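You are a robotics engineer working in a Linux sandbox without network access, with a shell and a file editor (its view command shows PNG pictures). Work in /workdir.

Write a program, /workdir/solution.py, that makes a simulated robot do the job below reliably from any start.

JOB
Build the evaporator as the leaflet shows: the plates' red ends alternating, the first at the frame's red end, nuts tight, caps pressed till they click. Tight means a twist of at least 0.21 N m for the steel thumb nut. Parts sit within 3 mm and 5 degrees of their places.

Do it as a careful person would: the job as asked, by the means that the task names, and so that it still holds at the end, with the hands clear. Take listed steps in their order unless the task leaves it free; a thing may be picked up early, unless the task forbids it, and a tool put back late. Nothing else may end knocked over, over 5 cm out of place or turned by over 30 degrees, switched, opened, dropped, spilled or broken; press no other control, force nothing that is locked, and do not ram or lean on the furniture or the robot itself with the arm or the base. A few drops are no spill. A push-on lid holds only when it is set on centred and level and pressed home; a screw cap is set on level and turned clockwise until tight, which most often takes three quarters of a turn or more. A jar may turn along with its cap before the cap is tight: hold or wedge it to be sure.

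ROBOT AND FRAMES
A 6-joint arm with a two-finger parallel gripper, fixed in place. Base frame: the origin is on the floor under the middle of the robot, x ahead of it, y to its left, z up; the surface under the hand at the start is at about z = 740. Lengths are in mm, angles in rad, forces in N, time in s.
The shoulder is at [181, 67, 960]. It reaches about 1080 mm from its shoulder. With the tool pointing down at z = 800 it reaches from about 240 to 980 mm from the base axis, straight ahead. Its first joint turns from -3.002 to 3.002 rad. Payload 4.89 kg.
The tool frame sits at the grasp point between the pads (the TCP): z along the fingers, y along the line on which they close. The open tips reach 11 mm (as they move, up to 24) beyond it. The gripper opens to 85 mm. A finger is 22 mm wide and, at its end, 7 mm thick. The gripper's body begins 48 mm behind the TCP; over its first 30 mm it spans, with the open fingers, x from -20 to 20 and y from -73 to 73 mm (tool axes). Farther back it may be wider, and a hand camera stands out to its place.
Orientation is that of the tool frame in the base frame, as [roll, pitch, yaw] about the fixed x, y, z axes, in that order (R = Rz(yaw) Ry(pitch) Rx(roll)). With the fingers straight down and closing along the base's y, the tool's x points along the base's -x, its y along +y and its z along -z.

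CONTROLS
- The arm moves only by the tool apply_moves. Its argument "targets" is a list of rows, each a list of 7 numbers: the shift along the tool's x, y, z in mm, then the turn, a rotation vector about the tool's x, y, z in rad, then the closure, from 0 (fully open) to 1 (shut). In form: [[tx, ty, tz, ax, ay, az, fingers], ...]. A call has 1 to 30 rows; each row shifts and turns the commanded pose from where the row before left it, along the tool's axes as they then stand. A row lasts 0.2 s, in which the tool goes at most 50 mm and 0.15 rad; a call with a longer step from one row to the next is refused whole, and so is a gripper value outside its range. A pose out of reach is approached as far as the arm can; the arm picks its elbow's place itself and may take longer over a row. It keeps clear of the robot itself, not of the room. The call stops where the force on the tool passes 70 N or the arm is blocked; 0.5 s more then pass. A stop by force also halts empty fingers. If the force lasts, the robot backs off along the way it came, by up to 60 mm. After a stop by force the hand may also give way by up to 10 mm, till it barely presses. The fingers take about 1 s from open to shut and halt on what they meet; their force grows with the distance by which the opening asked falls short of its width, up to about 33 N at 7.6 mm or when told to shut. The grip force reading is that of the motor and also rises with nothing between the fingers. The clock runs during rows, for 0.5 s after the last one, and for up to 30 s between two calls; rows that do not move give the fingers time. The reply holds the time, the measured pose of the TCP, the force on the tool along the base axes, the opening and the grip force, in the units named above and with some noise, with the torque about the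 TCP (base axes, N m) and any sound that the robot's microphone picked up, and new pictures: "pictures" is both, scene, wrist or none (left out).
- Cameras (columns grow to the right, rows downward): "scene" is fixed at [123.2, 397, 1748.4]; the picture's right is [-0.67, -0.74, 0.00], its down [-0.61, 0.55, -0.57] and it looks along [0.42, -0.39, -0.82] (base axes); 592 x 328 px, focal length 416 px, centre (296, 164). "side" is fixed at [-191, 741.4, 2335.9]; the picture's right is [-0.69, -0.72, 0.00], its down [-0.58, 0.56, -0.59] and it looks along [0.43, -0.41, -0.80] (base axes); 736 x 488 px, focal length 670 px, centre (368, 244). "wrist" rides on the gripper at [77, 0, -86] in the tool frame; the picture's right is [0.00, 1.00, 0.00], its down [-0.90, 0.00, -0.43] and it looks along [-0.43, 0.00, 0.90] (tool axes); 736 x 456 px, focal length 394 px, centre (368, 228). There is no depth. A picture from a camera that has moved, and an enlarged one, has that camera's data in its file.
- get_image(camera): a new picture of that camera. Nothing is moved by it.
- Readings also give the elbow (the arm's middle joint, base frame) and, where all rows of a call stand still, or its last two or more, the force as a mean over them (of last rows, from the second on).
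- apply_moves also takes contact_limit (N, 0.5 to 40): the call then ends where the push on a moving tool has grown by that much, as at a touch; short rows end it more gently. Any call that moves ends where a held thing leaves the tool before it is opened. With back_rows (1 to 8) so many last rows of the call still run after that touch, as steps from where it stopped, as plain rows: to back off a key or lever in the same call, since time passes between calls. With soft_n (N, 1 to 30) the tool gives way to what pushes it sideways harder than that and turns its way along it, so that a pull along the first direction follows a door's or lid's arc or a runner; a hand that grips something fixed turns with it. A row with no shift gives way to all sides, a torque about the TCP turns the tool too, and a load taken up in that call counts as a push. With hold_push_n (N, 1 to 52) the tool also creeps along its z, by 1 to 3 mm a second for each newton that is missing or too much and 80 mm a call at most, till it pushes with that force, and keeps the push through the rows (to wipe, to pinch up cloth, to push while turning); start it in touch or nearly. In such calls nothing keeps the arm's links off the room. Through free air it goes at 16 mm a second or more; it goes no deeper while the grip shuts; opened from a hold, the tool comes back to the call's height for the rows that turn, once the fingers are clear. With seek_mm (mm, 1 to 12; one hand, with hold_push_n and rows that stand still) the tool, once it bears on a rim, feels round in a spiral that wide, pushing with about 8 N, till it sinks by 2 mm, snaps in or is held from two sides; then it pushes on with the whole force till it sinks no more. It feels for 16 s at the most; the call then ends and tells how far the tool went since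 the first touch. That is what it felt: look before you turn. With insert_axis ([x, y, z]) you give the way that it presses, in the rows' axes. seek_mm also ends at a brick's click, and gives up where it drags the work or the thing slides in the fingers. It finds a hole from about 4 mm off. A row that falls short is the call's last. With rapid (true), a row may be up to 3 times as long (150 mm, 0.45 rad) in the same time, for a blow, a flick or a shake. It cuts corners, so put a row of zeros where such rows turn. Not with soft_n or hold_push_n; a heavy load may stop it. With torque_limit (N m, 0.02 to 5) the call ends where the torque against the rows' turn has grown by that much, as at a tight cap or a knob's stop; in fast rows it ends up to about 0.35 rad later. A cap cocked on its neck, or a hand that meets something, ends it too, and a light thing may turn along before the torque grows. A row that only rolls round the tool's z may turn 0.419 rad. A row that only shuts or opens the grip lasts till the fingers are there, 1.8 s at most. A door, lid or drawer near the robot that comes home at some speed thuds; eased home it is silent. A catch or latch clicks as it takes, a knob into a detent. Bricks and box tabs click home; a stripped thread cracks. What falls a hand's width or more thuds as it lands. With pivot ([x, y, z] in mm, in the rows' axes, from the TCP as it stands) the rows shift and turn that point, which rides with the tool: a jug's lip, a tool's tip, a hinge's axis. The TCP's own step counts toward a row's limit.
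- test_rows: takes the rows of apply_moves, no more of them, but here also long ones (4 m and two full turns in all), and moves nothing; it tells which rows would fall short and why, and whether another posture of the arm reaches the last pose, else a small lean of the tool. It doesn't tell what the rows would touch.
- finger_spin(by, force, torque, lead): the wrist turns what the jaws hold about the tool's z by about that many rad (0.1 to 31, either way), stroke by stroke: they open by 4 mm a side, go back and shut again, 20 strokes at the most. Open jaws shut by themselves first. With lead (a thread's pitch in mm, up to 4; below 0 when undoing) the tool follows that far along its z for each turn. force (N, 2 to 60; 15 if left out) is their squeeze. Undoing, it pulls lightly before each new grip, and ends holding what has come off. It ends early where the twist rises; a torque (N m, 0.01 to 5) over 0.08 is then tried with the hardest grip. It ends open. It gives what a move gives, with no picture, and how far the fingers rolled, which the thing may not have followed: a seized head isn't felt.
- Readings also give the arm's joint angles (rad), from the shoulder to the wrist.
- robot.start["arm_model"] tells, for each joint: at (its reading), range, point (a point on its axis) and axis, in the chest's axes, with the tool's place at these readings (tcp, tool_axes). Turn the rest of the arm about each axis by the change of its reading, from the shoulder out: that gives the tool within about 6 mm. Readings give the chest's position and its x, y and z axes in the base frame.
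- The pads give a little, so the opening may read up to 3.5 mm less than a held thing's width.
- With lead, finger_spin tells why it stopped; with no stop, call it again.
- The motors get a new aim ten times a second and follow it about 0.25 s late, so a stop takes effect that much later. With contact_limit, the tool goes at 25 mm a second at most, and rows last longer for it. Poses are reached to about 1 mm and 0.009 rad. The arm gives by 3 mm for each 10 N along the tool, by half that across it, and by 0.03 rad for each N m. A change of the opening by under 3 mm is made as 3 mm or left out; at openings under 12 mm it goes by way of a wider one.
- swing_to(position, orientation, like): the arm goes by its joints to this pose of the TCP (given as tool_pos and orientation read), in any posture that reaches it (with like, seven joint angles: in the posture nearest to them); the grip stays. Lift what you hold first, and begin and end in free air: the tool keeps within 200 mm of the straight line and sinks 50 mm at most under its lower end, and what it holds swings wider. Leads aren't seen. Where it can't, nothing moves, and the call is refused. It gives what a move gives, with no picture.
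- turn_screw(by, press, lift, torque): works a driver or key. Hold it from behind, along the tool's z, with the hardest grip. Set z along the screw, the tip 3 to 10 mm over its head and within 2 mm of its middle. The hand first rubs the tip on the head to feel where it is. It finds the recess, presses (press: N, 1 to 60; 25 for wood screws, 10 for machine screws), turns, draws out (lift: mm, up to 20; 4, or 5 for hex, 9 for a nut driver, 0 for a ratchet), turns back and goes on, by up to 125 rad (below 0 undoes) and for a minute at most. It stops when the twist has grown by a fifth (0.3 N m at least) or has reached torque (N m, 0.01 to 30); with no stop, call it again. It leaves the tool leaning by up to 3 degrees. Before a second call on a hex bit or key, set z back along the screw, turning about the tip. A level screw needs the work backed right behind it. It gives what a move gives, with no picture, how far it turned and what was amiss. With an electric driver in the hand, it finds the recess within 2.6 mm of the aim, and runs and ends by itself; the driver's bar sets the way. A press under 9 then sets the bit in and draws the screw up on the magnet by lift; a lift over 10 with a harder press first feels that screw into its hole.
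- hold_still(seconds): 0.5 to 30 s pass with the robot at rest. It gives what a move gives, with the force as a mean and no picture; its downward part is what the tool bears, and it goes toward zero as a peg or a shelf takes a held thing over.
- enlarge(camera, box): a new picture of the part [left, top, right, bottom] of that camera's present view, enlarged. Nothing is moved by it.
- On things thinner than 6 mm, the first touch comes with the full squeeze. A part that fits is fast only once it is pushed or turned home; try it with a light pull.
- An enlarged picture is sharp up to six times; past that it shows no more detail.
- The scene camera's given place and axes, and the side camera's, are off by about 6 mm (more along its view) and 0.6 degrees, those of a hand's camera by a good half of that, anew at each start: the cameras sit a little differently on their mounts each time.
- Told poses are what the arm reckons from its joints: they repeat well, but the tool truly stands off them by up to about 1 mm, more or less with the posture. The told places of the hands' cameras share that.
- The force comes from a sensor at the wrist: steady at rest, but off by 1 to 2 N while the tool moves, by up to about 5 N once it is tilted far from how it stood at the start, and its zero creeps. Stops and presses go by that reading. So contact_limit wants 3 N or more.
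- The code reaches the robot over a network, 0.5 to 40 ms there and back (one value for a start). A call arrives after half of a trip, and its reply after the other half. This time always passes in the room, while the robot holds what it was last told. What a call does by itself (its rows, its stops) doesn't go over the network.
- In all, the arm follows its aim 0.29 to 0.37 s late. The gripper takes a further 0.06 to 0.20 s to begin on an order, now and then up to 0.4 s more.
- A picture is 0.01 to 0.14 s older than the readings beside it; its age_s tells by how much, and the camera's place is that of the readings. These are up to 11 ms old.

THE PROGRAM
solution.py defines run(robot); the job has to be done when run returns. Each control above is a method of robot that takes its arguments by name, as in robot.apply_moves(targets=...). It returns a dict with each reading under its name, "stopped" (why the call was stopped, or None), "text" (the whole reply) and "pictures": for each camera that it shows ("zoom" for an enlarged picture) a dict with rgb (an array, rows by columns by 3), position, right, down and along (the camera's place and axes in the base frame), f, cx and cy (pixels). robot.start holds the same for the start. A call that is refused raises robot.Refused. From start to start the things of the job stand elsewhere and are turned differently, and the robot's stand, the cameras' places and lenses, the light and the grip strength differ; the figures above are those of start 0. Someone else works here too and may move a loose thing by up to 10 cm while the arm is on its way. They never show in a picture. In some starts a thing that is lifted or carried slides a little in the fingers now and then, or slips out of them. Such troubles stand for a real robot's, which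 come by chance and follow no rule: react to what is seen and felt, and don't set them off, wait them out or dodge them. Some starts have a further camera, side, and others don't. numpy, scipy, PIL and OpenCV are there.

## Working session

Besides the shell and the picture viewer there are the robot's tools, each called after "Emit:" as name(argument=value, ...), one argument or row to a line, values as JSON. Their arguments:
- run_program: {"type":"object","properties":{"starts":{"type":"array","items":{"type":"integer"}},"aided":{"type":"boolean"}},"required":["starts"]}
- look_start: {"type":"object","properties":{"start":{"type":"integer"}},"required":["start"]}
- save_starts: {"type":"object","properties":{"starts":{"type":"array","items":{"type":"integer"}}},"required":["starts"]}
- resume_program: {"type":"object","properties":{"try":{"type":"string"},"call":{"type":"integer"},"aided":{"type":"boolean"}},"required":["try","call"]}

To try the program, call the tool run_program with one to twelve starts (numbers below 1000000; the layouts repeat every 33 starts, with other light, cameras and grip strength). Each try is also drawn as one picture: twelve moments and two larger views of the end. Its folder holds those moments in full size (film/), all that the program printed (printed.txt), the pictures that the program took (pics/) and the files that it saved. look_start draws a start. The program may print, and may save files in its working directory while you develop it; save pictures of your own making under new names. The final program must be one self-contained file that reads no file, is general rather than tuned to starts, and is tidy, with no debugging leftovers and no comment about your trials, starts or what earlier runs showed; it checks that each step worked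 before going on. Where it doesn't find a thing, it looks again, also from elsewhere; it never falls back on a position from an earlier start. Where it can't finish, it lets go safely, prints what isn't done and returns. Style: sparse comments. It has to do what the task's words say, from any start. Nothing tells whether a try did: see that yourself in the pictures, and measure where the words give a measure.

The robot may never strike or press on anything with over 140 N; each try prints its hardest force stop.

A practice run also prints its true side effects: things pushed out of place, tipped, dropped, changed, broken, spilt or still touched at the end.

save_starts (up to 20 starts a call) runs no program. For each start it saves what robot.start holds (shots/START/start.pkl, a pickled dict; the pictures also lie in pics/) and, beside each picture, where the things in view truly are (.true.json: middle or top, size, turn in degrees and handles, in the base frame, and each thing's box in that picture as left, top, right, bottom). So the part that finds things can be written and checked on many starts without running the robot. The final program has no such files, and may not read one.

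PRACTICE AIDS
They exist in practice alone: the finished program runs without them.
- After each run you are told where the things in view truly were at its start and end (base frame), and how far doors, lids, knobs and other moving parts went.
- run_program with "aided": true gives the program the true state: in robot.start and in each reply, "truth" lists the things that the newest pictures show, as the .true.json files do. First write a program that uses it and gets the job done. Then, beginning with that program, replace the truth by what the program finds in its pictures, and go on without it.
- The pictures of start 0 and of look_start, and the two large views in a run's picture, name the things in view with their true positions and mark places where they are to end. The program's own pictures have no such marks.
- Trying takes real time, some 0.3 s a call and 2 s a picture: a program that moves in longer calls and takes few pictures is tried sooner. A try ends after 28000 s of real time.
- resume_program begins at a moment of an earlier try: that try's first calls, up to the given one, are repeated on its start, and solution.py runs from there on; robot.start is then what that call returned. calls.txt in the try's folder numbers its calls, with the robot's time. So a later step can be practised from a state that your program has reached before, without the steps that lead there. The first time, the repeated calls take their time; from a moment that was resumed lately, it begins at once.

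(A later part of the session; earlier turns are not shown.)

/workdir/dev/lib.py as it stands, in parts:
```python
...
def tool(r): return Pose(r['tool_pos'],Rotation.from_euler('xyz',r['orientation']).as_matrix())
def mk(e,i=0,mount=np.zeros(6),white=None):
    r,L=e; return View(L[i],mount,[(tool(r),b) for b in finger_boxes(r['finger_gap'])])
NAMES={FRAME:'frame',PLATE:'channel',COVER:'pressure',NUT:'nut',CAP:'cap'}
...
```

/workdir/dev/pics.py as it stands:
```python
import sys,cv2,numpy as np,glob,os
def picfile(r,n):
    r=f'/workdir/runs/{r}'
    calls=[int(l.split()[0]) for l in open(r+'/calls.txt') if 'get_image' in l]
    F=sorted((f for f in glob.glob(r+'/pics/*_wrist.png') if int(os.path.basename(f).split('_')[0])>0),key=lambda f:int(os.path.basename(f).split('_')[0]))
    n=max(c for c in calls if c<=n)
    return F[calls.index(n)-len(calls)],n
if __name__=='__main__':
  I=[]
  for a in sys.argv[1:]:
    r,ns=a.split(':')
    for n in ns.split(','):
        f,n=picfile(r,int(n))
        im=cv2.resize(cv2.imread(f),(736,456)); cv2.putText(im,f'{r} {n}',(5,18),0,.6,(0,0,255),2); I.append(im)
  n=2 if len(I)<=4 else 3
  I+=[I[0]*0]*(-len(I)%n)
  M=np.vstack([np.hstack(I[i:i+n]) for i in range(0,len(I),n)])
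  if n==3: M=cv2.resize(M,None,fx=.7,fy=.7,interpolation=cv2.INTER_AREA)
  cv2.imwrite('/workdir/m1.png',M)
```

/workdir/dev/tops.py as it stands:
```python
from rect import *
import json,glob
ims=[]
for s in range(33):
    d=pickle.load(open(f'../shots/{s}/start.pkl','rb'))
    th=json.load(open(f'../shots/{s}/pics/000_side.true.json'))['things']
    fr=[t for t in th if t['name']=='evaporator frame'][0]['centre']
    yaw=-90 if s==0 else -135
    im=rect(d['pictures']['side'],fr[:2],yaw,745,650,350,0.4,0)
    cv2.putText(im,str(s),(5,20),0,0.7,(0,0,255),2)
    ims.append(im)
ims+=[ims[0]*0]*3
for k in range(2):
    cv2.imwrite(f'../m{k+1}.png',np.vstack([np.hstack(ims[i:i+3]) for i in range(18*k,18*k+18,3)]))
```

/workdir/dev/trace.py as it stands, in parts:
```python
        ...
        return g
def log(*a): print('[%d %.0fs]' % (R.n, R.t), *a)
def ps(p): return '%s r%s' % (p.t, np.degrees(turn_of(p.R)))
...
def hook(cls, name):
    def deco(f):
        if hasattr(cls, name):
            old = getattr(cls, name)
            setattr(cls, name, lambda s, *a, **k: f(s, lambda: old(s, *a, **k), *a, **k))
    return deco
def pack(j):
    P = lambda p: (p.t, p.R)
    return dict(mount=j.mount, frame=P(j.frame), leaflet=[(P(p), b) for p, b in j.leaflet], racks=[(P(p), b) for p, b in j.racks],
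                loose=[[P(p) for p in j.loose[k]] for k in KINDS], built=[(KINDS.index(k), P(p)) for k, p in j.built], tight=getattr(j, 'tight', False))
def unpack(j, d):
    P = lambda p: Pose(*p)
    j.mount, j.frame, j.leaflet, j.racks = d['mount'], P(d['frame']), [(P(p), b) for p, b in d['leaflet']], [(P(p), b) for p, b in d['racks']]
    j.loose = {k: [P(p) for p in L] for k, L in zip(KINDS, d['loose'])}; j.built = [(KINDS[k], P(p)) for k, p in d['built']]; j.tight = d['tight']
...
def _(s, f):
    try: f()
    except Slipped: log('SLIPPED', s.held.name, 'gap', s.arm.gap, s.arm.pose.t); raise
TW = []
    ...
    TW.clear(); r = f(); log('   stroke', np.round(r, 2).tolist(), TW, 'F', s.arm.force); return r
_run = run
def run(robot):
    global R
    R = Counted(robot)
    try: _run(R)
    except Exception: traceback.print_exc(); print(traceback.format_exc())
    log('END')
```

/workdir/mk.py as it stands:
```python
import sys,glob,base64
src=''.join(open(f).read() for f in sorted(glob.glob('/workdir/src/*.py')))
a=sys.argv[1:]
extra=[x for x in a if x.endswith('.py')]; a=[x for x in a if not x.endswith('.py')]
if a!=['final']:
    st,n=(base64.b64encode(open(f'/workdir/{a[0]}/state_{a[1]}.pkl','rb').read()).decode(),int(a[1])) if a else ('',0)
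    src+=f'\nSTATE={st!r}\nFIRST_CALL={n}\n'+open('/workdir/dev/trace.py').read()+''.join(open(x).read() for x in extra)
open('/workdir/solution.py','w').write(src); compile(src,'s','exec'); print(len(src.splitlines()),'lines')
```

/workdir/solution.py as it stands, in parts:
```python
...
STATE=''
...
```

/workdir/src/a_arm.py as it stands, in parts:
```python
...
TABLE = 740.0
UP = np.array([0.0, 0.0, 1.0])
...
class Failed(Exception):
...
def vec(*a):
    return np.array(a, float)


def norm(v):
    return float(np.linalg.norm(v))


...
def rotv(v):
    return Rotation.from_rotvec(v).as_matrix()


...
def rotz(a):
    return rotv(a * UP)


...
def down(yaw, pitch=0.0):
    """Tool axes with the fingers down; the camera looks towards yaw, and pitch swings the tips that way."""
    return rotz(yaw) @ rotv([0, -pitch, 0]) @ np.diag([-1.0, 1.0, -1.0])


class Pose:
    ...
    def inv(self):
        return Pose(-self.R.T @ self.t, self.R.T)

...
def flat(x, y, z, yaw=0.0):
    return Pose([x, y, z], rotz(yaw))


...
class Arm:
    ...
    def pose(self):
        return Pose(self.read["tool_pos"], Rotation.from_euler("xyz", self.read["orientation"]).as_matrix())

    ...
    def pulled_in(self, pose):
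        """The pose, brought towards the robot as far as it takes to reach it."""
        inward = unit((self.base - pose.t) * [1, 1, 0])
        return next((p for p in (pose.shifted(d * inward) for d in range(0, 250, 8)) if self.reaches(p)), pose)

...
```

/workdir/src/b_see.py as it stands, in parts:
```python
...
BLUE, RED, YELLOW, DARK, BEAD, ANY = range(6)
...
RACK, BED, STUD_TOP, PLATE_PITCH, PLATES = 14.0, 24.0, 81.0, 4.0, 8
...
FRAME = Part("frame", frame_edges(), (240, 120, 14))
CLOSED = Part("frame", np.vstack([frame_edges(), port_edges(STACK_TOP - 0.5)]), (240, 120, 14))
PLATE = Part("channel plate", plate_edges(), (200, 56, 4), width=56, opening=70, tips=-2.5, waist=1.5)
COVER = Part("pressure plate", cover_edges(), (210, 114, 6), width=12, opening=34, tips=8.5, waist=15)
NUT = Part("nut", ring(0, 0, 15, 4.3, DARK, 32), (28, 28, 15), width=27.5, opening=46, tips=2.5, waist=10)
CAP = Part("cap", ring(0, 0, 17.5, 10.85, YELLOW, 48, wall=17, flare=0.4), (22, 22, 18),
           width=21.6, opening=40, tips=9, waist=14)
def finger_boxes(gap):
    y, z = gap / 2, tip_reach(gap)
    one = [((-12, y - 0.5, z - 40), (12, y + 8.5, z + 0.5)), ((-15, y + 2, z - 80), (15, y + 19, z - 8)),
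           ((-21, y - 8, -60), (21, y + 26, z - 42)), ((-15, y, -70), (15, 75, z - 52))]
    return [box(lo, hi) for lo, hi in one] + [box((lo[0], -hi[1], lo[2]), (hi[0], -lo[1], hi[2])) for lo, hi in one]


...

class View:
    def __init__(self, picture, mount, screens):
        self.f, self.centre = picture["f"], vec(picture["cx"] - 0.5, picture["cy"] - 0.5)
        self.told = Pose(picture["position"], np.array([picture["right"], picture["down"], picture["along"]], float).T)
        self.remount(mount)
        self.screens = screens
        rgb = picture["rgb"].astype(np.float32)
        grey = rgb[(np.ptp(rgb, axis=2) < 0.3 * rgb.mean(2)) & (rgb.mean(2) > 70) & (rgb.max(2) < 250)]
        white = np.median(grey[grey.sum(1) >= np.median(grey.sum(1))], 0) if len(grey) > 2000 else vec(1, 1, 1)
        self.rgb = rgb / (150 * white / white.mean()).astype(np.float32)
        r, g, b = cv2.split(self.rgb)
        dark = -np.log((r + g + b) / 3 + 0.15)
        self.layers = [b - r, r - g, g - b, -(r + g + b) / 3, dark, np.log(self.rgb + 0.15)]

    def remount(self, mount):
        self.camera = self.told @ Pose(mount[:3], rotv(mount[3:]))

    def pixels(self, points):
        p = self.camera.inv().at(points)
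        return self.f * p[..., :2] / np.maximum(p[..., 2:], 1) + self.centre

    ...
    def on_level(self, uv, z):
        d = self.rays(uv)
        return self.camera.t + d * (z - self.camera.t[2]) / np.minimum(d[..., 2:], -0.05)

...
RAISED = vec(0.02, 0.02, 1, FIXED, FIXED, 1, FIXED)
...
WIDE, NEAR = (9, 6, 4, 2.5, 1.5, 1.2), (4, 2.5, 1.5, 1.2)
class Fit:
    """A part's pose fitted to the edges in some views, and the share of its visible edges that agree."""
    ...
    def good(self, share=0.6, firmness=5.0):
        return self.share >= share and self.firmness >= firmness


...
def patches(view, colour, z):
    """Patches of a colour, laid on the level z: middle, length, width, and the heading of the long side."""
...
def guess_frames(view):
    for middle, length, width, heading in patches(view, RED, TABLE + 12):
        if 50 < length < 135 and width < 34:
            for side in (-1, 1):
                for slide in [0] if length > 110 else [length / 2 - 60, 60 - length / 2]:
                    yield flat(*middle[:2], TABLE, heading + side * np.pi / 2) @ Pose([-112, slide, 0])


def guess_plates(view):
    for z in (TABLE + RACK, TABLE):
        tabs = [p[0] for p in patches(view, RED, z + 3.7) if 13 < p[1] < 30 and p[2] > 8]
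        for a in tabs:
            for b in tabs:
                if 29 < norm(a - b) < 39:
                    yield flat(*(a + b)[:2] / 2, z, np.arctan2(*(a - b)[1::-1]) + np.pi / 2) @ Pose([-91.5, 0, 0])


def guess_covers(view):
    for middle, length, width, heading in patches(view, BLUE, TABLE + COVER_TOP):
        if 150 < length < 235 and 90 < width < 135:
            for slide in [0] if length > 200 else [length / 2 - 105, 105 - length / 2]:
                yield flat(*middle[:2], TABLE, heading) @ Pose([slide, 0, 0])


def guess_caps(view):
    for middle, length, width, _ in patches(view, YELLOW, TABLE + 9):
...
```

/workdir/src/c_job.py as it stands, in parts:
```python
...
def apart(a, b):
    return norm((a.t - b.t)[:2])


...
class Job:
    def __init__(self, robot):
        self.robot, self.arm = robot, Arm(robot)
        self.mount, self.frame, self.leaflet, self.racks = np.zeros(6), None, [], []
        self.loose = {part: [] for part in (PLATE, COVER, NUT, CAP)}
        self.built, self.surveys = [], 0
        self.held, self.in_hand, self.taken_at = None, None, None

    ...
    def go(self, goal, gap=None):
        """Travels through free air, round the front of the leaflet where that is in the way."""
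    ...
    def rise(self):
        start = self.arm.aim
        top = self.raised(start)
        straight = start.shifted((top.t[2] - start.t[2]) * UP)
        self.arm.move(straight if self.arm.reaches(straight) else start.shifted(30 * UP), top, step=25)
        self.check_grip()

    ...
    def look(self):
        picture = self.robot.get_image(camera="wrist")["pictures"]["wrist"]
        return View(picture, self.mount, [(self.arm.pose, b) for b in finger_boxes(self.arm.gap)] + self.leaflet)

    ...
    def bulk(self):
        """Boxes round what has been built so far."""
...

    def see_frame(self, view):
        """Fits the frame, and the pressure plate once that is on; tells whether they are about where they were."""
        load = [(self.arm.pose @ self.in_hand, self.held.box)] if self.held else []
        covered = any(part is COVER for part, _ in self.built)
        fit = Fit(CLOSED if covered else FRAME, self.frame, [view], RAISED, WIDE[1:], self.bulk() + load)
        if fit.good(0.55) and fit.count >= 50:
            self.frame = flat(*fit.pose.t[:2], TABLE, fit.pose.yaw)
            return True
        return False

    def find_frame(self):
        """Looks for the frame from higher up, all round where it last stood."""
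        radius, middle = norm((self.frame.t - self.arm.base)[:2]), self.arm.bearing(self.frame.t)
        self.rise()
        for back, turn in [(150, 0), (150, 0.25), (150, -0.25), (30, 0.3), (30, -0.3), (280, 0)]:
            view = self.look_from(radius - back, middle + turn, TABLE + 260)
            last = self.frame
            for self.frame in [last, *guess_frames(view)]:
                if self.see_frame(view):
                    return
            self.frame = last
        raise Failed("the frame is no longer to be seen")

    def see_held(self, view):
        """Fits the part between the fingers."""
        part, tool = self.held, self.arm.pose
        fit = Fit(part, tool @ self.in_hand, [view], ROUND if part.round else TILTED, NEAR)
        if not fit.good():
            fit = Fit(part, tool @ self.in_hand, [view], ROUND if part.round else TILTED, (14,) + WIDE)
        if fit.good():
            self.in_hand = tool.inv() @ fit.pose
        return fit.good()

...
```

```bash
cd /workdir && python - <<'E'
s=open('/workdir/src/b_see.py').read()
s=s.replace('''class View:
    def __init__(self, picture, mount, screens):
        self.f, self.centre = picture["f"], vec(picture["cx"] - 0.5, picture["cy"] - 0.5)
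        self.told = Pose(picture["position"], np.array([picture["right"], picture["down"], picture["along"]], float).T)
        self.remount(mount)
        self.screens = screens
''','''def camera_of(picture):
    axes = np.array([picture["right"], picture["down"], picture["along"]], float).T
    return Pose(picture["position"], Rotation.from_matrix(axes).as_matrix())


class View:
    """A picture of the hand camera, which is told to sit at `eye` on the tool and truly sits off that by `mount`."""

    def __init__(self, picture, eye, mount, gap, screens):
        self.f, self.centre = picture["f"], vec(picture["cx"] - 0.5, picture["cy"] - 0.5)
        self.told = camera_of(picture)
        self.tool = self.told @ eye.inv()
        self.screens = [(self.tool, b) for b in finger_boxes(gap)] + screens
        self.remount(mount)
''')
old=s[s.index("def guess_plates"):s.index("def guess_covers")]
new='''def guess_plates(view):
    """For each pair of red tabs, the ways a plate could lie there: flat ones first."""
    def tabs(z):
        return [p[0] for p in patches(view, RED, z) if 9 < p[1] < 32 and p[2] > 6]

    def ways(a, b):
        for red, other in [(RACK, RACK), (0, 0)] + [(a, b) for a in range(0, 100, 15) for b in range(0, 100, 15)]:
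            p, q = view.on_level(view.pixels(np.array([a, b])), TABLE + red + 3.7)
            if 27 < norm(p - q) < 39:
                R = rotz(np.arctan2(*(p - q)[1::-1]) + np.pi / 2) @ rotv([0, np.arcsin((other - red) / 183), 0])
                yield Pose((p + q) / 2, R) @ Pose([-91.5, 0, -3.7])

    found = tabs(TABLE + RACK)
    return [ways(a, b) for a in found for b in found if 25 < norm(a - b) < 48]


'''
open('/workdir/src/b_see.py','w').write(s)
s=open('/workdir/src/c_job.py').read()
s=s.replace('''        return View(picture, self.mount, [(self.arm.pose, b) for b in finger_boxes(self.arm.gap)] + self.leaflet)''','''        return View(picture, self.eye, self.mount, self.arm.gap, self.leaflet)''')
s=s.replace('''        self.mount, self.frame, self.leaflet, self.racks = np.zeros(6), None, [], []
''','''        self.eye, self.mount = self.arm.pose.inv() @ camera_of(robot.start["pictures"]["wrist"]), np.zeros(6)
        self.frame, self.leaflet, self.racks = None, [], []
''')
old=s[s.index("    def see_frame"):s.index("    def see_held")]
new='''    def see_frame(self, view):
        """Measures the frame anew where the view shows enough of it; tells whether its place is sure."""
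        load = [(view.tool @ self.in_hand, self.held.box)] if self.held else []
        covered = any(part is COVER for part, _ in self.built)
        fit = Fit(CLOSED if covered else FRAME, self.frame, [view], RAISED, WIDE[1:], self.bulk() + load)
        unmoved = fit.good(0.55, 3) and apart(fit.pose, self.frame) < 2
        clear = fit.good(0.7, 15) and fit.count >= 90
        if clear and not (unmoved and self.held is COVER):
            self.frame = flat(*fit.pose.t[:2], TABLE, fit.pose.yaw)
        return clear or unmoved

    def find_frame(self):
        """Looks for the frame all round where it last stood, with what is held off to one side of the view."""
        last = self.frame
        front = last.R[:, 1] * np.sign(last.R[:, 1] @ (self.arm.base - last.t))
        self.rise()
        for back, along, turn in [(140, 30, 0), (140, 30, np.pi), (230, 100, 0), (230, 100, np.pi), (60, 100, 0), (60, 100, np.pi)]:
            R = down(last.yaw + turn)
            self.go(self.arm.pulled_in(Pose(last.t + back * front + along * R[:, 0] + 170 * UP, R)))
            view = self.look()
            for self.frame in [last, *guess_frames(view)]:
                if self.see_frame(view):
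                    return
            self.frame = last
        raise Failed("the frame is no longer to be seen")

'''
s=s.replace(old,new)
s=s.replace("part, tool = self.held, self.arm.pose\n        fit = Fit","part, tool = self.held, view.tool\n        fit = Fit")
open('/workdir/src/c_job.py','w').write(s)
s=open('/workdir/dev/trace.py').read()
s=s.replace("def log(*a): print('[%d %.0fs]' % (R.n, R.t), *a)","""LOG = open('log.txt', 'w'); LOOKS = {}; BRIEF = []
def log(*a): print('[%d %.1fs]' % (R.n, R.t), *a, file=LOG, flush=True)""")
s=s.replace("return dict(mount=j.mount, frame=P(j.frame),","return dict(eye=P(j.eye), mount=j.mount, frame=P(j.frame or j.eye),")
s=s.replace("    P = lambda p: Pose(*p)\n","    P = lambda p: Pose(*p); j.eye = P(d['eye'])\n")
s=s.replace("except Slipped: log('SLIPPED', s.held.name, 'gap', s.arm.gap, s.arm.pose.t); raise","except Slipped: log('SLIPPED', s.held.name, 'gap', s.arm.gap, s.arm.pose.t); BRIEF.append('slip %s@%d' % (s.held.name[:5], R.n)); raise")
s=s.replace("_run = run\n","""@hook(Job, 'look')
def _(s, f):
    v = f(); LOOKS[R.n] = dict(pack(s), gap=s.arm.gap, held=s.held and (KINDS.index(s.held), s.in_hand.t, s.in_hand.R)); return v
_run = run
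""")
s=s.replace("""    try: _run(R)
    except Exception: traceback.print_exc(); print(traceback.format_exc())
    log('END')""","""    if STATE: R.start = dict(R.start, pictures=dict(wrist=dict(position=[0, 0, 0], right=[1, 0, 0], down=[0, 1, 0], along=[0, 0, 1]), scene=None))
    try: _run(R)
    except Exception: log(traceback.format_exc()); print(traceback.format_exc()[-300:])
    log('END'); print(*BRIEF); pickle.dump(LOOKS, open('looks.pkl', 'wb'))""")
open('/workdir/dev/trace.py','w').write(s)
s=open('/workdir/dev/lib.py').read()
s=s.replace("return View(L[i],mount,[(tool(r),b) for b in finger_boxes(r['finger_gap'])])","return View(L[i],tool(r).inv()@camera_of(L[i]),mount,r['finger_gap'],[])")
s+='''
import json
from pics import picfile
KINDS=[PLATE,COVER,NUT,CAP]
class _A(Arm):
    def __init__(s): s.base=vec(181,67,960)
def replay(r,n):
    """job state and view at a call"""
    f,n=picfile(r,n); d=pickle.load(open(f'/workdir/runs/{r}/looks.pkl','rb'))[n]
    p=json.load(open(f[:-3]+'json')); p['rgb']=cv2.imread(f)[:,:,::-1]
    j=Job.__new__(Job); P=lambda p:Pose(*p); j.arm=_A()
    if 'base' in d: j.arm.base=d['base']
    j.eye,j.mount,j.frame,j.leaflet,j.racks=P(d['eye']),d['mount'],P(d['frame']),[(P(p),b) for p,b in d['leaflet']],[(P(p),b) for p,b in d['racks']]
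    j.loose={k:[P(p) for p in L] for k,L in zip(KINDS,d['loose'])}; j.built=[(KINDS[k],P(p)) for k,p in d['built']]
    j.held,j.in_hand=(KINDS[d['held'][0]],Pose(*d['held'][1:])) if d['held'] else (None,None)
    return j,View(p,j.eye,j.mount,d['gap'],j.leaflet)
'''
open('/workdir/dev/lib.py','w').write(s)
s=open('/workdir/dev/trace.py').read()
s=s.replace("return dict(eye=P(j.eye),","return dict(base=j.arm.base, eye=P(j.eye),")
open('/workdir/dev/trace.py','w').write(s)
E
python mk.py
```

```text
1141 lines
```

Emit:
run_program(
  starts=[1,2,3,4,9,11,12,16],
)

```text
start 1: the program ran to its end; ended at 12769 s after 5325 calls; force stops 0; side effects: none; picture: runs/016_start1/film.png
truly, at the start (base frame, mm): evaporator frame middle [447.0, -580.0, 780.0], turned -138.0 degrees; channel plate middle [485.0, -210.0, 756.0], turned -135.0 degrees; channel plate middle [120.0, -614.0, 756.0], turned -137.0 degrees; channel plate middle [543.0, -270.0, 756.0], turned -136.0 degrees; channel plate middle [179.0, -673.0, 756.0], turned -138.0 degrees; channel plate middle [600.0, -330.0, 756.0], turned -135.0 degrees; channel plate middle [237.0, -733.0, 756.0], turned -137.0 degrees; channel plate middle [658.0, -389.0, 756.0], turned -136.0 degrees; channel plate middle [295.0, -792.0, 756.0], turned -138.0 degrees; blue pressure plate middle [315.0, -475.0, 756.0], turned 62.0 degrees; steel thumb nut middle [605.0, -99.0, 748.0], turned 99.0 degrees; steel thumb nut middle [657.0, -179.0, 748.0], turned 173.0 degrees; steel thumb nut middle [719.0, -220.0, 748.0], turned 28.0 degrees; steel thumb nut middle [788.0, -267.0, 748.0], turned 114.0 degrees; yellow port cap middle [-9.0, -739.0, 749.0], turned -94.0 degrees; yellow port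 cap middle [9.0, -687.0, 749.0], turned 134.0 degrees
truly, at the end (base frame, mm): evaporator frame middle [447.0, -580.0, 780.0], turned -138.0 degrees; channel plate middle [447.0, -580.0, 766.0], turned -138.0 degrees; channel plate middle [448.0, -579.0, 774.0], turned -138.0 degrees; channel plate middle [447.0, -580.0, 770.0], turned 42.0 degrees; channel plate middle [447.0, -579.0, 782.0], turned -138.0 degrees; channel plate middle [447.0, -579.0, 778.0], turned 42.0 degrees; channel plate middle [448.0, -580.0, 790.0], turned -138.0 degrees; channel plate middle [448.0, -579.0, 786.0], turned 42.0 degrees; channel plate middle [448.0, -579.0, 794.0], turned 42.0 degrees; blue pressure plate middle [448.0, -579.0, 812.0], turned 42.0 degrees; steel thumb nut middle [441.0, -523.0, 810.0], turned -30.0 degrees; steel thumb nut middle [453.0, -636.0, 810.0], turned 71.0 degrees; steel thumb nut middle [392.0, -567.0, 811.0], turned -74.0 degrees; steel thumb nut middle [502.0, -592.0, 816.0], turned 76.0 degrees; yellow port cap middle [-9.0, -739.0, 749.0], turned -94.0 degrees; yellow port cap middle [9.0, -687.0, 749.0], turned 134.0 degrees
                                 ~~~~~~~~~^^^^^^^^^
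    super().__init__(fp)
    ~~~~~~~~~~~~~~~~^^^^
RecursionError: maximum recursion depth exceeded

slip press@225

start 2: the program ran to its end; ended at 5062 s after 5483 calls; force stops 0; side effects: none; picture: runs/016_start2/film.png
truly, at the start (base frame, mm): evaporator frame middle [455.0, -512.0, 780.0], turned 43.0 degrees; channel plate middle [509.0, -219.0, 756.0], turned -134.0 degrees; channel plate middle [155.0, -599.0, 756.0], turned -131.0 degrees; channel plate middle [568.0, -278.0, 756.0], turned -134.0 degrees; channel plate middle [219.0, -652.0, 756.0], turned -132.0 degrees; channel plate middle [626.0, -337.0, 756.0], turned -134.0 degrees; channel plate middle [283.0, -705.0, 756.0], turned -131.0 degrees; channel plate middle [685.0, -395.0, 756.0], turned -134.0 degrees; channel plate middle [347.0, -758.0, 756.0], turned -132.0 degrees; blue pressure plate middle [306.0, -406.0, 756.0], turned -135.0 degrees; steel thumb nut middle [738.0, -135.0, 748.0], turned 167.0 degrees; steel thumb nut middle [721.0, -239.0, 748.0], turned 59.0 degrees; steel thumb nut middle [811.0, -183.0, 748.0], turned 170.0 degrees; steel thumb nut middle [855.0, -366.0, 748.0], turned -107.0 degrees; yellow port cap middle [15.0, -722.0, 749.0], turned -17.0 degrees; yellow port cap middle [83.0, -758.0, 749.0], turned 155.0 degrees
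truly, at the end (base frame, mm): evaporator frame middle [454.0, -511.0, 780.0], turned 43.0 degrees; channel plate middle [455.0, -511.0, 766.0], turned 43.0 degrees; channel plate middle [454.0, -511.0, 774.0], turned 43.0 degrees; channel plate middle [454.0, -511.0, 770.0], turned -137.0 degrees; channel plate middle [454.0, -512.0, 782.0], turned 43.0 degrees; channel plate middle [455.0, -511.0, 778.0], turned -137.0 degrees; channel plate middle [454.0, -511.0, 790.0], turned 43.0 degrees; channel plate middle [454.0, -511.0, 786.0], turned -137.0 degrees; channel plate middle [454.0, -511.0, 794.0], turned -137.0 degrees; blue pressure plate middle [455.0, -510.0, 812.0], turned -137.0 degrees; steel thumb nut middle [462.0, -567.0, 810.0], turned -176.0 degrees; steel thumb nut middle [447.0, -455.0, 810.0], turned -52.0 degrees; steel thumb nut middle [510.0, -522.0, 810.0], turned 45.0 degrees; steel thumb nut middle [399.0, -500.0, 810.0], turned 145.0 degrees; yellow port cap middle [15.0, -722.0, 749.0], turned -17.0 degrees; yellow port cap middle [83.0, -758.0, 749.0], turned 155.0 degrees
                                 ~~~~~~~~~^^^^^^^^^
    super().__init__(fp)
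    ~~~~~~~~~~~~~~~~^^^^
RecursionError: maximum recursion depth exceeded

start 3: the program ran to its end; ended at 739 s after 492 calls; force stops 0; side effects: evap nut3 is still touched; picture: runs/016_start3/film.png
truly, at the start (base frame, mm): evaporator frame middle [522.0, -605.0, 780.0], turned -138.0 degrees; channel plate middle [518.0, -261.0, 756.0], turned -124.0 degrees; channel plate middle [172.0, -618.0, 756.0], turned -135.0 degrees; channel plate middle [585.0, -309.0, 756.0], turned -125.0 degrees; channel plate middle [232.0, -676.0, 756.0], turned -136.0 degrees; channel plate middle [653.0, -358.0, 756.0], turned -124.0 degrees; channel plate middle [291.0, -734.0, 756.0], turned -135.0 degrees; channel plate middle [720.0, -406.0, 756.0], turned -125.0 degrees; channel plate middle [351.0, -791.0, 756.0], turned -136.0 degrees; blue pressure plate middle [395.0, -482.0, 756.0], turned -126.0 degrees; steel thumb nut middle [735.0, -207.0, 748.0], turned 125.0 degrees; steel thumb nut middle [921.0, -257.0, 748.0], turned 107.0 degrees; steel thumb nut middle [795.0, -245.0, 748.0], turned -72.0 degrees; steel thumb nut middle [877.0, -483.0, 748.0], turned -134.0 degrees; yellow port cap middle [144.0, -863.0, 749.0], turned -160.0 degrees; yellow port cap middle [205.0, -831.0, 749.0], turned -116.0 degrees
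truly, at the end (base frame, mm): evaporator frame middle [522.0, -606.0, 780.0], turned -138.0 degrees; channel plate middle [522.0, -606.0, 766.0], turned -138.0 degrees; channel plate middle [522.0, -606.0, 774.0], turned -138.0 degrees; channel plate middle [522.0, -606.0, 770.0], turned 42.0 degrees; channel plate middle [522.0, -606.0, 782.0], turned -139.0 degrees; channel plate middle [522.0, -606.0, 778.0], turned 41.0 degrees; channel plate middle [522.0, -605.0, 786.0], turned 42.0 degrees; channel plate middle [522.0, -606.0, 790.0], turned -139.0 degrees; channel plate middle [521.0, -606.0, 794.0], turned 41.0 degrees; blue pressure plate middle [522.0, -607.0, 812.0], turned -138.0 degrees; steel thumb nut middle [516.0, -549.0, 810.0], turned 10.0 degrees; steel thumb nut middle [467.0, -593.0, 810.0], turned -28.0 degrees; steel thumb nut middle [528.0, -662.0, 810.0], turned -175.0 degrees; steel thumb nut middle [454.0, -480.0, 889.0], turned 175.0 degrees; yellow port cap middle [144.0, -863.0, 749.0], turned -160.0 degrees; yellow port cap middle [205.0, -831.0, 749.0], turned -116.0 degrees
Not finished: the nut does not go onto its place
slip chann@64 slip press@233

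start 4: the program ran to its end; ended at 12984 s after 5384 calls; force stops 0; side effects: none; picture: runs/016_start4/film.png
truly, at the start (base frame, mm): evaporator frame middle [474.0, -464.0, 780.0], turned -139.0 degrees; channel plate middle [510.0, -134.0, 756.0], turned -133.0 degrees; channel plate middle [146.0, -484.0, 756.0], turned -138.0 degrees; channel plate middle [569.0, -193.0, 756.0], turned -134.0 degrees; channel plate middle [202.0, -544.0, 756.0], turned -139.0 degrees; channel plate middle [628.0, -251.0, 756.0], turned -133.0 degrees; channel plate middle [259.0, -605.0, 756.0], turned -138.0 degrees; channel plate middle [687.0, -309.0, 756.0], turned -134.0 degrees; channel plate middle [316.0, -666.0, 756.0], turned -139.0 degrees; blue pressure plate middle [374.0, -352.0, 756.0], turned 41.0 degrees; steel thumb nut middle [678.0, -48.0, 748.0], turned -47.0 degrees; steel thumb nut middle [762.0, -184.0, 748.0], turned -34.0 degrees; steel thumb nut middle [826.0, -246.0, 748.0], turned 108.0 degrees; steel thumb nut middle [935.0, -224.0, 748.0], turned -34.0 degrees; yellow port cap middle [140.0, -672.0, 749.0], turned -49.0 degrees; yellow port cap middle [111.0, -780.0, 749.0], turned -66.0 degrees
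truly, at the end (base frame, mm): evaporator frame middle [474.0, -464.0, 780.0], turned -139.0 degrees; channel plate middle [474.0, -464.0, 766.0], turned -139.0 degrees; channel plate middle [473.0, -465.0, 770.0], turned 41.0 degrees; channel plate middle [474.0, -464.0, 774.0], turned -139.0 degrees; channel plate middle [473.0, -465.0, 778.0], turned 41.0 degrees; channel plate middle [474.0, -465.0, 782.0], turned -139.0 degrees; channel plate middle [473.0, -465.0, 786.0], turned 41.0 degrees; channel plate middle [474.0, -465.0, 790.0], turned -139.0 degrees; channel plate middle [473.0, -464.0, 794.0], turned 41.0 degrees; blue pressure plate middle [473.0, -466.0, 812.0], turned 41.0 degrees; steel thumb nut middle [468.0, -408.0, 810.0], turned -171.0 degrees; steel thumb nut middle [479.0, -521.0, 810.0], turned -153.0 degrees; steel thumb nut middle [419.0, -451.0, 810.0], turned -12.0 degrees; steel thumb nut middle [529.0, -478.0, 810.0], turned -157.0 degrees; yellow port cap middle [140.0, -672.0, 749.0], turned -49.0 degrees; yellow port cap middle [111.0, -780.0, 749.0], turned -66.0 degrees
                                 ~~~~~~~~~^^^^^^^^^
    super().__init__(fp)
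    ~~~~~~~~~~~~~~~~^^^^
RecursionError: maximum recursion depth exceeded

start 9: the program ran to its end; ended at 13289 s after 5379 calls; force stops 0; side effects: none; picture: runs/016_start9/film.png
truly, at the start (base frame, mm): evaporator frame middle [632.0, -413.0, 780.0], turned -127.0 degrees; channel plate middle [685.0, -61.0, 756.0], turned -141.0 degrees; channel plate middle [272.0, -449.0, 756.0], turned -134.0 degrees; channel plate middle [736.0, -126.0, 756.0], turned -142.0 degrees; channel plate middle [332.0, -506.0, 756.0], turned -135.0 degrees; channel plate middle [787.0, -192.0, 756.0], turned -141.0 degrees; channel plate middle [392.0, -563.0, 756.0], turned -134.0 degrees; channel plate middle [838.0, -257.0, 756.0], turned -142.0 degrees; channel plate middle [453.0, -621.0, 756.0], turned -135.0 degrees; blue pressure plate middle [512.0, -285.0, 756.0], turned -142.0 degrees; steel thumb nut middle [902.0, 58.0, 748.0], turned 140.0 degrees; steel thumb nut middle [829.0, 49.0, 748.0], turned -8.0 degrees; steel thumb nut middle [909.0, -12.0, 748.0], turned -46.0 degrees; steel thumb nut middle [890.0, -100.0, 748.0], turned 3.0 degrees; yellow port cap middle [156.0, -578.0, 749.0], turned -64.0 degrees; yellow port cap middle [255.0, -675.0, 749.0], turned -131.0 degrees
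truly, at the end (base frame, mm): evaporator frame middle [631.0, -413.0, 780.0], turned -127.0 degrees; channel plate middle [632.0, -413.0, 774.0], turned -127.0 degrees; channel plate middle [631.0, -413.0, 766.0], turned -128.0 degrees; channel plate middle [632.0, -413.0, 782.0], turned -127.0 degrees; channel plate middle [632.0, -413.0, 770.0], turned 52.0 degrees; channel plate middle [632.0, -413.0, 790.0], turned -127.0 degrees; channel plate middle [631.0, -414.0, 778.0], turned 52.0 degrees; channel plate middle [631.0, -413.0, 794.0], turned 53.0 degrees; channel plate middle [631.0, -414.0, 786.0], turned 52.0 degrees; blue pressure plate middle [631.0, -413.0, 812.0], turned 53.0 degrees; steel thumb nut middle [575.0, -411.0, 810.0], turned 18.0 degrees; steel thumb nut middle [615.0, -359.0, 810.0], turned -119.0 degrees; steel thumb nut middle [688.0, -415.0, 810.0], turned -155.0 degrees; steel thumb nut middle [648.0, -467.0, 810.0], turned -121.0 degrees; yellow port cap middle [156.0, -578.0, 749.0], turned -64.0 degrees; yellow port cap middle [255.0, -675.0, 749.0], turned -131.0 degrees
                                 ~~~~~~~~~^^^^^^^^^
    super().__init__(fp)
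    ~~~~~~~~~~~~~~~~^^^^
RecursionError: maximum recursion depth exceeded

start 11: the program ran to its end; ended at 12342 s after 5335 calls; force stops 0; side effects: none; picture: runs/016_start11/film.png
truly, at the start (base frame, mm): evaporator frame middle [536.0, -534.0, 780.0], turned -122.0 degrees; channel plate middle [576.0, -245.0, 756.0], turned -122.0 degrees; channel plate middle [227.0, -598.0, 756.0], turned -133.0 degrees; channel plate middle [645.0, -291.0, 756.0], turned -123.0 degrees; channel plate middle [289.0, -654.0, 756.0], turned -134.0 degrees; channel plate middle [714.0, -337.0, 756.0], turned -122.0 degrees; channel plate middle [350.0, -710.0, 756.0], turned -133.0 degrees; channel plate middle [784.0, -383.0, 756.0], turned -123.0 degrees; channel plate middle [411.0, -766.0, 756.0], turned -134.0 degrees; blue pressure plate middle [398.0, -423.0, 756.0], turned -146.0 degrees; steel thumb nut middle [799.0, -78.0, 748.0], turned 84.0 degrees; steel thumb nut middle [792.0, -170.0, 748.0], turned 123.0 degrees; steel thumb nut middle [934.0, -303.0, 748.0], turned -104.0 degrees; steel thumb nut middle [999.0, -291.0, 748.0], turned 136.0 degrees; yellow port cap middle [250.0, -859.0, 749.0], turned 67.0 degrees; yellow port cap middle [236.0, -799.0, 749.0], turned -4.0 degrees
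truly, at the end (base frame, mm): evaporator frame middle [536.0, -534.0, 780.0], turned -122.0 degrees; channel plate middle [536.0, -534.0, 766.0], turned -122.0 degrees; channel plate middle [536.0, -534.0, 770.0], turned 58.0 degrees; channel plate middle [536.0, -534.0, 774.0], turned -122.0 degrees; channel plate middle [536.0, -534.0, 778.0], turned 58.0 degrees; channel plate middle [536.0, -535.0, 782.0], turned -122.0 degrees; channel plate middle [536.0, -534.0, 786.0], turned 58.0 degrees; channel plate middle [536.0, -535.0, 790.0], turned -122.0 degrees; channel plate middle [536.0, -534.0, 794.0], turned 58.0 degrees; blue pressure plate middle [536.0, -535.0, 812.0], turned -122.0 degrees; steel thumb nut middle [515.0, -482.0, 810.0], turned -25.0 degrees; steel thumb nut middle [558.0, -586.0, 810.0], turned 10.0 degrees; steel thumb nut middle [480.0, -538.0, 810.0], turned 149.0 degrees; steel thumb nut middle [593.0, -530.0, 816.0], turned -106.0 degrees; yellow port cap middle [250.0, -859.0, 749.0], turned 67.0 degrees; yellow port cap middle [236.0, -799.0, 749.0], turned -4.0 degrees
                                 ~~~~~~~~~^^^^^^^^^
    super().__init__(fp)
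    ~~~~~~~~~~~~~~~~^^^^
RecursionError: maximum recursion depth exceeded

start 12: the program ran to its end; ended at 13185 s after 5548 calls; force stops 0; side effects: none; picture: runs/016_start12/film.png
truly, at the start (base frame, mm): evaporator frame middle [593.0, -582.0, 780.0], turned -133.0 degrees; channel plate middle [663.0, -319.0, 756.0], turned -130.0 degrees; channel plate middle [272.0, -674.0, 756.0], turned -125.0 degrees; channel plate middle [725.0, -374.0, 756.0], turned -131.0 degrees; channel plate middle [341.0, -720.0, 756.0], turned -126.0 degrees; channel plate middle [787.0, -429.0, 756.0], turned -130.0 degrees; channel plate middle [410.0, -766.0, 756.0], turned -125.0 degrees; channel plate middle [849.0, -484.0, 756.0], turned -131.0 degrees; channel plate middle [479.0, -812.0, 756.0], turned -126.0 degrees; blue pressure plate middle [482.0, -494.0, 756.0], turned -137.0 degrees; steel thumb nut middle [905.0, -268.0, 748.0], turned 80.0 degrees; steel thumb nut middle [815.0, -142.0, 748.0], turned 41.0 degrees; steel thumb nut middle [862.0, -304.0, 748.0], turned 77.0 degrees; steel thumb nut middle [1026.0, -415.0, 748.0], turned -51.0 degrees; yellow port cap middle [177.0, -864.0, 749.0], turned 44.0 degrees; yellow port cap middle [330.0, -875.0, 749.0], turned -148.0 degrees
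truly, at the end (base frame, mm): evaporator frame middle [592.0, -582.0, 780.0], turned -133.0 degrees; channel plate middle [592.0, -581.0, 766.0], turned -133.0 degrees; channel plate middle [592.0, -581.0, 770.0], turned 47.0 degrees; channel plate middle [593.0, -581.0, 774.0], turned -134.0 degrees; channel plate middle [593.0, -582.0, 778.0], turned 47.0 degrees; channel plate middle [592.0, -581.0, 786.0], turned 47.0 degrees; channel plate middle [592.0, -582.0, 782.0], turned -133.0 degrees; channel plate middle [592.0, -582.0, 794.0], turned 47.0 degrees; channel plate middle [592.0, -581.0, 790.0], turned -133.0 degrees; blue pressure plate middle [592.0, -581.0, 812.0], turned -133.0 degrees; steel thumb nut middle [536.0, -574.0, 810.0], turned -31.0 degrees; steel thumb nut middle [582.0, -526.0, 810.0], turned -76.0 degrees; steel thumb nut middle [603.0, -637.0, 810.0], turned -39.0 degrees; steel thumb nut middle [648.0, -589.0, 816.0], turned 21.0 degrees; yellow port cap middle [177.0, -864.0, 749.0], turned 44.0 degrees; yellow port cap middle [330.0, -875.0, 749.0], turned -148.0 degrees
                                 ~~~~~~~~~^^^^^^^^^
    super().__init__(fp)
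    ~~~~~~~~~~~~~~~~^^^^
RecursionError: maximum recursion depth exceeded

start 16: the program ran to its end; ended at 13505 s after 5616 calls; force stops 0; side effects: none; picture: runs/016_start16/film.png
truly, at the start (base frame, mm): evaporator frame middle [627.0, -544.0, 780.0], turned -130.0 degrees; channel plate middle [651.0, -219.0, 756.0], turned -133.0 degrees; channel plate middle [284.0, -615.0, 756.0], turned -128.0 degrees; channel plate middle [709.0, -278.0, 756.0], turned -134.0 degrees; channel plate middle [350.0, -666.0, 756.0], turned -129.0 degrees; channel plate middle [768.0, -336.0, 756.0], turned -133.0 degrees; channel plate middle [416.0, -716.0, 756.0], turned -128.0 degrees; channel plate middle [827.0, -395.0, 756.0], turned -134.0 degrees; channel plate middle [482.0, -766.0, 756.0], turned -129.0 degrees; blue pressure plate middle [485.0, -454.0, 756.0], turned -141.0 degrees; steel thumb nut middle [826.0, -184.0, 748.0], turned -92.0 degrees; steel thumb nut middle [883.0, -127.0, 748.0], turned -8.0 degrees; steel thumb nut middle [901.0, -242.0, 748.0], turned -37.0 degrees; steel thumb nut middle [955.0, -201.0, 748.0], turned -110.0 degrees; yellow port cap middle [213.0, -909.0, 749.0], turned 144.0 degrees; yellow port cap middle [273.0, -899.0, 749.0], turned 144.0 degrees
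truly, at the end (base frame, mm): evaporator frame middle [627.0, -544.0, 780.0], turned -130.0 degrees; channel plate middle [628.0, -544.0, 766.0], turned -130.0 degrees; channel plate middle [627.0, -545.0, 770.0], turned 50.0 degrees; channel plate middle [627.0, -545.0, 774.0], turned -130.0 degrees; channel plate middle [627.0, -544.0, 778.0], turned 50.0 degrees; channel plate middle [627.0, -544.0, 782.0], turned -130.0 degrees; channel plate middle [627.0, -544.0, 786.0], turned 50.0 degrees; channel plate middle [627.0, -544.0, 790.0], turned -130.0 degrees; channel plate middle [627.0, -544.0, 794.0], turned 50.0 degrees; blue pressure plate middle [626.0, -544.0, 812.0], turned -130.0 degrees; steel thumb nut middle [613.0, -489.0, 810.0], turned 145.0 degrees; steel thumb nut middle [570.0, -540.0, 810.0], turned -133.0 degrees; steel thumb nut middle [641.0, -599.0, 810.0], turned -167.0 degrees; steel thumb nut middle [683.0, -548.0, 810.0], turned 137.0 degrees; yellow port cap middle [213.0, -909.0, 749.0], turned 144.0 degrees; yellow port cap middle [273.0, -899.0, 749.0], turned 144.0 degrees
                                 ~~~~~~~~~^^^^^^^^^
    super().__init__(fp)
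    ~~~~~~~~~~~~~~~~^^^^
RecursionError: maximum recursion depth exceeded

slip chann@126 slip chann@142 slip press@248
```

```bash
cd /workdir; du -sh runs; for s in 1 2 3 4 9 11 12 16; do echo == $s; grep -n -m1 "FIND FRAME" runs/016_start$s/log.txt; grep -c "FIND FRAME" runs/016_start$s/log.txt; done; awk '/MOUNT press/{p=1} p' runs/016_start2/log.txt | head -110 | cut -c1-190
```

```text
6.3G	runs
== 1
160:[467 691.1s] FIND FRAME
973
== 2
140:[373 549.4s] FIND FRAME
1001
== 3
163:[463 696.1s] FIND FRAME
6
== 4
161:[455 694.1s] FIND FRAME
977
== 9
119:[278 387.0s] FIND FRAME
975
== 11
162:[469 680.8s] FIND FRAME
973
== 12
171:[498 777.5s] FIND FRAME
973
== 16
175:[510 772.0s] FIND FRAME
1010
[190 268.0s] MOUNT pressure plate [ 0.  0. 56.]
[190 268.0s]  take pressure plate [ 306.1 -406.1  740. ] y44.8 tilt0.4
[209 286.8s]    held True share 1.00 n 88 firm 16 z 740.1 moved [0.35, -0.46, -0.18] [ 0.   0.1 -0.1] gap 12.1
[210 288.9s]  take -> True share 1.00 n 88 firm 16 z 740.1 gap 12.1 lean 0.00 roll 1.05
[212 290.2s]    held True share 1.00 n 88 firm 16 z 850.0 moved [-0.02, -0.03, 0.1] [-0.  0. -0.] gap 12.1
[212 290.2s]    frame True share 0.85 n 17 firm 5 z 739.9 moved [0.0, 0.0] -0.0
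[215 295.5s]    ! apply_moves {'contact_limit': 5} [454.4, -511.1, 828.7] F [0.0, 0.6, -2.5] gap 12.1 stopped in row 9: the force on the tool changed by as much as was asked; the commanded p
[215 295.5s]  placed: over by 0.0 F [ 0.   0.6 -2.5]
[218 298.4s]    frame True share 0.78 n 58 firm 24 z 740.5 moved [0.0, 0.0] -0.0
[218 298.4s]  seated True share 0.94 n 108 firm 23 z 795.8 [-0.3  0.5 -0.2] r[-0.2 -0.1  0. ]
[218 298.4s] MOUNT nut [-33. -46.  68.]
[218 298.4s]  take nut [ 516.7 -166.5  740. ] y0.0 tilt0.0
[221 306.8s]  take -> False share 0.19 n 6 firm 1 z 740.0 gap 45.6 lean 0.80 roll -2.32
[221 306.8s]  take nut [ 172.8 -527.1  740. ] y-0.0 tilt0.0
[223 313.5s]  take -> False share 0.34 n 11 firm 4 z 740.0 gap 45.6 lean 0.00 roll 0.09
[223 313.5s]  take nut [ 738.8 -134.9  740. ] y-0.0 tilt0.0
[232 324.4s]    held True share 1.00 n 32 firm 11 z 740.1 moved [0.24, 0.23, 0.0] [0. 0. 0.] gap 27.7
[233 326.6s]  take -> True share 1.00 n 32 firm 11 z 740.1 gap 27.7 lean 0.01 roll -0.00
[235 330.7s]    held True share 1.00 n 32 firm 11 z 850.0 moved [0.02, 0.01, 0.0] [0. 0. 0.] gap 27.7
[235 330.7s]    frame True share 0.72 n 28 firm 12 z 740.0 moved [0.0, 0.0] -0.0
[238 336.3s]    ! apply_moves {'contact_limit': 5} [462.1, -567.5, 834.4] F [-0.1, 0.3, 0.3] gap 27.3 stopped in row 7: the force on the tool changed by as much as was asked; the commanded p
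[238 336.3s]  placed: over by -0.0 F [-0.1  0.3  0.3]
[242 342.6s]    frame True share 0.77 n 48 firm 17 z 739.9 moved [0.0, 0.0] -0.0
[249 354.9s]    stroke [3.8, 0.0] [0.0] F [ 0.3  1.  -1.8]
[255 365.3s]    stroke [3.8, 0.0] [0.03] F [-0.1 -0.3 -1.4]
[261 375.4s]    stroke [3.8, 0.0] [0.03] F [ 0.1  0.3 -1.6]
[267 385.5s]    stroke [3.8, 0.0] [0.02] F [-0.7  0.5 -1.3]
[276 398.7s]    stroke [3.8, 0.0] [0.04] F [ 0.  -0.1 -0.6]
[281 408.1s]    stroke [3.8, 0.0] [0.03] F [-0.8  0.9 -1.5]
[287 418.2s]    stroke [3.8, 0.0] [0.03] F [ 0.   1.  -1.3]
[288 419.6s] MOUNT nut [33. 46. 68.]
[288 419.6s]  take nut [ 720.9 -238.8  740. ] y0.0 tilt0.0
[299 432.8s]    held True share 1.00 n 32 firm 11 z 740.3 moved [0.29, 0.35, 0.0] [0. 0. 0.] gap 28.1
[300 434.9s]  take -> True share 1.00 n 32 firm 11 z 740.3 gap 28.1 lean 0.00 roll -0.02
[302 437.5s]    held True share 1.00 n 32 firm 11 z 848.9 moved [0.02, -0.02, 0.0] [ 0.  0. -0.] gap 28.1
[302 437.5s]    frame True share 0.85 n 138 firm 39 z 740.4 moved [-0.11, 0.35] 0.02
[308 445.2s]    ! apply_moves {'contact_limit': 5} [447.2, -455.4, 833.4] F [0.0, 0.7, 0.4] gap 28.1 stopped in row 7: the force on the tool changed by as much as was asked; the commanded po
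[308 445.2s]  placed: over by -0.2 F [0.  0.7 0.4]
[312 451.5s]    frame True share 0.83 n 19 firm 8 z 739.9 moved [0.0, 0.0] 0.0
[318 461.3s]    stroke [3.79, 0.0] [0.03] F [-1.4  0.7 -0. ]
[323 470.4s]    stroke [3.8, 0.0] [0.04] F [-0.8  1.  -1.4]
[328 479.3s]    stroke [3.8, 0.0] [0.04] F [-0.3  0.8 -1.5]
[333 488.2s]    stroke [3.8, 0.0] [0.03] F [-0.1  1.  -1.1]
[339 498.3s]    stroke [3.8, 0.0] [0.04] F [-0.1  0.8 -0.9]
[345 508.2s]    stroke [3.8, 0.0] [0.03] F [-0.3  0.3 -0.8]
[351 518.2s]    stroke [3.79, 0.0] [0.03] F [-0.7  0.4 -1.5]
[352 519.6s] MOUNT nut [ 33. -46.  68.]
[352 519.6s]  take nut [ 811.7 -183.4  740. ] y-0.0 tilt0.0
[363 533.2s]    held True share 1.00 n 32 firm 11 z 740.4 moved [0.23, 0.16, 0.0] [0. 0. 0.] gap 27.7
[364 535.4s]  take -> True share 1.00 n 32 firm 11 z 740.4 gap 27.7 lean 0.00 roll -0.02
[366 538.4s]    held True share 1.00 n 32 firm 11 z 850.1 moved [0.01, 0.01, 0.0] [0. 0. 0.] gap 27.7
[366 538.4s]    frame True share 0.84 n 21 firm 5 z 740.1 moved [0.0, 0.0] 0.0
[369 543.1s]    ! apply_moves {'contact_limit': 5} [510.1, -522.0, 833.9] F [0.3, 1.0, -2.9] gap 27.7 stopped in row 7: the force on the tool changed by as much as was asked; the commanded p
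[369 543.1s]  placed: over by -0.2 F [ 0.3  1.  -2.9]
[373 549.4s]    frame False share 0.15 n 7 firm 1 z 740.0 moved [0.0, 0.0] 0.0
[373 549.4s] FIND FRAME
[376 552.5s]    frame True share 0.91 n 74 firm 15 z 740.5 moved [0.0, 0.0] 0.0
[378 554.4s]    frame False share 0.08 n 9 firm 2 z 740.1 moved [0.0, 0.0] 0.0
[378 554.4s] FIND FRAME
[381 557.6s]    frame True share 0.91 n 73 firm 15 z 740.6 moved [0.0, 0.0] 0.0
[383 559.6s]    frame False share 0.10 n 5 firm 1 z 739.9 moved [0.0, 0.0] 0.0
[383 559.6s] FIND FRAME
[386 562.8s]    frame True share 0.93 n 75 firm 15 z 740.6 moved [0.0, 0.0] 0.0
[388 564.7s]    frame False share 0.13 n 6 firm 1 z 740.0 moved [0.0, 0.0] 0.0
[388 564.7s] FIND FRAME
[391 567.8s]    frame True share 0.94 n 59 firm 13 z 740.1 moved [0.0, 0.0] 0.0
[393 569.8s]    frame False share 0.22 n 7 firm 2 z 740.0 moved [0.0, 0.0] 0.0
[393 569.8s] FIND FRAME
[396 572.9s]    frame True share 0.92 n 65 firm 14 z 740.2 moved [0.0, 0.0] 0.0
[398 574.9s]    frame False share 0.12 n 5 firm 1 z 739.9 moved [0.0, 0.0] 0.0
[398 574.9s] FIND FRAME
[401 578.0s]    frame True share 0.95 n 60 firm 14 z 740.1 moved [0.0, 0.0] 0.0
[403 580.0s]    frame False share 0.16 n 7 firm 1 z 740.0 moved [0.0, 0.0] 0.0
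[403 580.0s] FIND FRAME
[406 583.1s]    frame True share 0.97 n 68 firm 15 z 740.2 moved [0.0, 0.0] 0.0
[408 585.0s]    frame False share 0.11 n 11 firm 3 z 740.0 moved [0.0, 0.0] 0.0
[408 585.0s] FIND FRAME
[411 588.2s]    frame True share 0.93 n 76 firm 15 z 740.8 moved [0.0, 0.0] 0.0
[413 590.1s]    frame False share 0.17 n 7 firm 1 z 739.9 moved [0.0, 0.0] 0.0
[413 590.1s] FIND FRAME
[416 593.2s]    frame True share 0.91 n 68 firm 15 z 740.4 moved [0.0, 0.0] 0.0
[418 595.1s]    frame False share 0.16 n 7 firm 2 z 740.0 moved [0.0, 0.0] 0.0
[418 595.1s] FIND FRAME
[421 598.3s]    frame True share 0.90 n 74 firm 15 z 740.5 moved [0.0, 0.0] 0.0
[423 600.2s]    frame False share 0.06 n 5 firm 1 z 740.0 moved [0.0, 0.0] 0.0
[423 600.2s] FIND FRAME
[426 603.3s]    frame True share 0.90 n 72 firm 14 z 740.6 moved [0.0, 0.0] 0.0
[428 605.2s]    frame False share 0.11 n 6 firm 2 z 739.9 moved [0.0, 0.0] 0.0
[428 605.2s] FIND FRAME
[431 608.4s]    frame True share 0.91 n 68 firm 15 z 740.3 moved [0.0, 0.0] 0.0
[433 610.3s]    frame False share 0.09 n 4 firm 1 z 740.0 moved [0.0, 0.0] 0.0
[433 610.3s] FIND FRAME
[436 613.5s]    frame True share 0.94 n 67 firm 15 z 740.2 moved [0.0, 0.0] 0.0
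[438 615.4s]    frame False share 0.14 n 6 firm 1 z 740.0 moved [0.0, 0.0] 0.0
[438 615.4s] FIND FRAME
[441 618.5s]    frame True share 0.94 n 59 firm 13 z 740.1 moved [0.0, 0.0] 0.0
[443 620.4s]    frame False share 0.14 n 6 firm 1 z 739.9 moved [0.0, 0.0] 0.0
[443 620.4s] FIND FRAME
[446 623.5s]    frame True share 0.93 n 55 firm 13 z 740.0 moved [0.0, 0.0] 0.0
[448 625.5s]    frame False share 0.11 n 7 firm 2 z 740.0 moved [0.0, 0.0] 0.0
[448 625.5s] FIND FRAME
[451 628.6s]    frame True share 0.97 n 57 firm 14 z 740.0 moved [0.0, 0.0] 0.0
[453 630.5s]    frame False share 0.16 n 7 firm 2 z 740.0 moved [0.0, 0.0] 0.0
[453 630.5s] FIND FRAME
[456 633.7s]    frame True share 0.93 n 66 firm 14 z 740.2 moved [0.0, 0.0] 0.0
[458 635.6s]    frame False share 0.09 n 5 firm 1 z 740.0 moved [0.0, 0.0] 0.0
[458 635.6s] FIND FRAME
[461 638.7s]    frame True share 0.85 n 68 firm 13 z 740.6 moved [0.0, 0.0] 0.0
[463 640.6s]    frame False share 0.14 n 6 firm 1 z 740.0 moved [0.0, 0.0] 0.0
[463 640.6s] FIND FRAME
```

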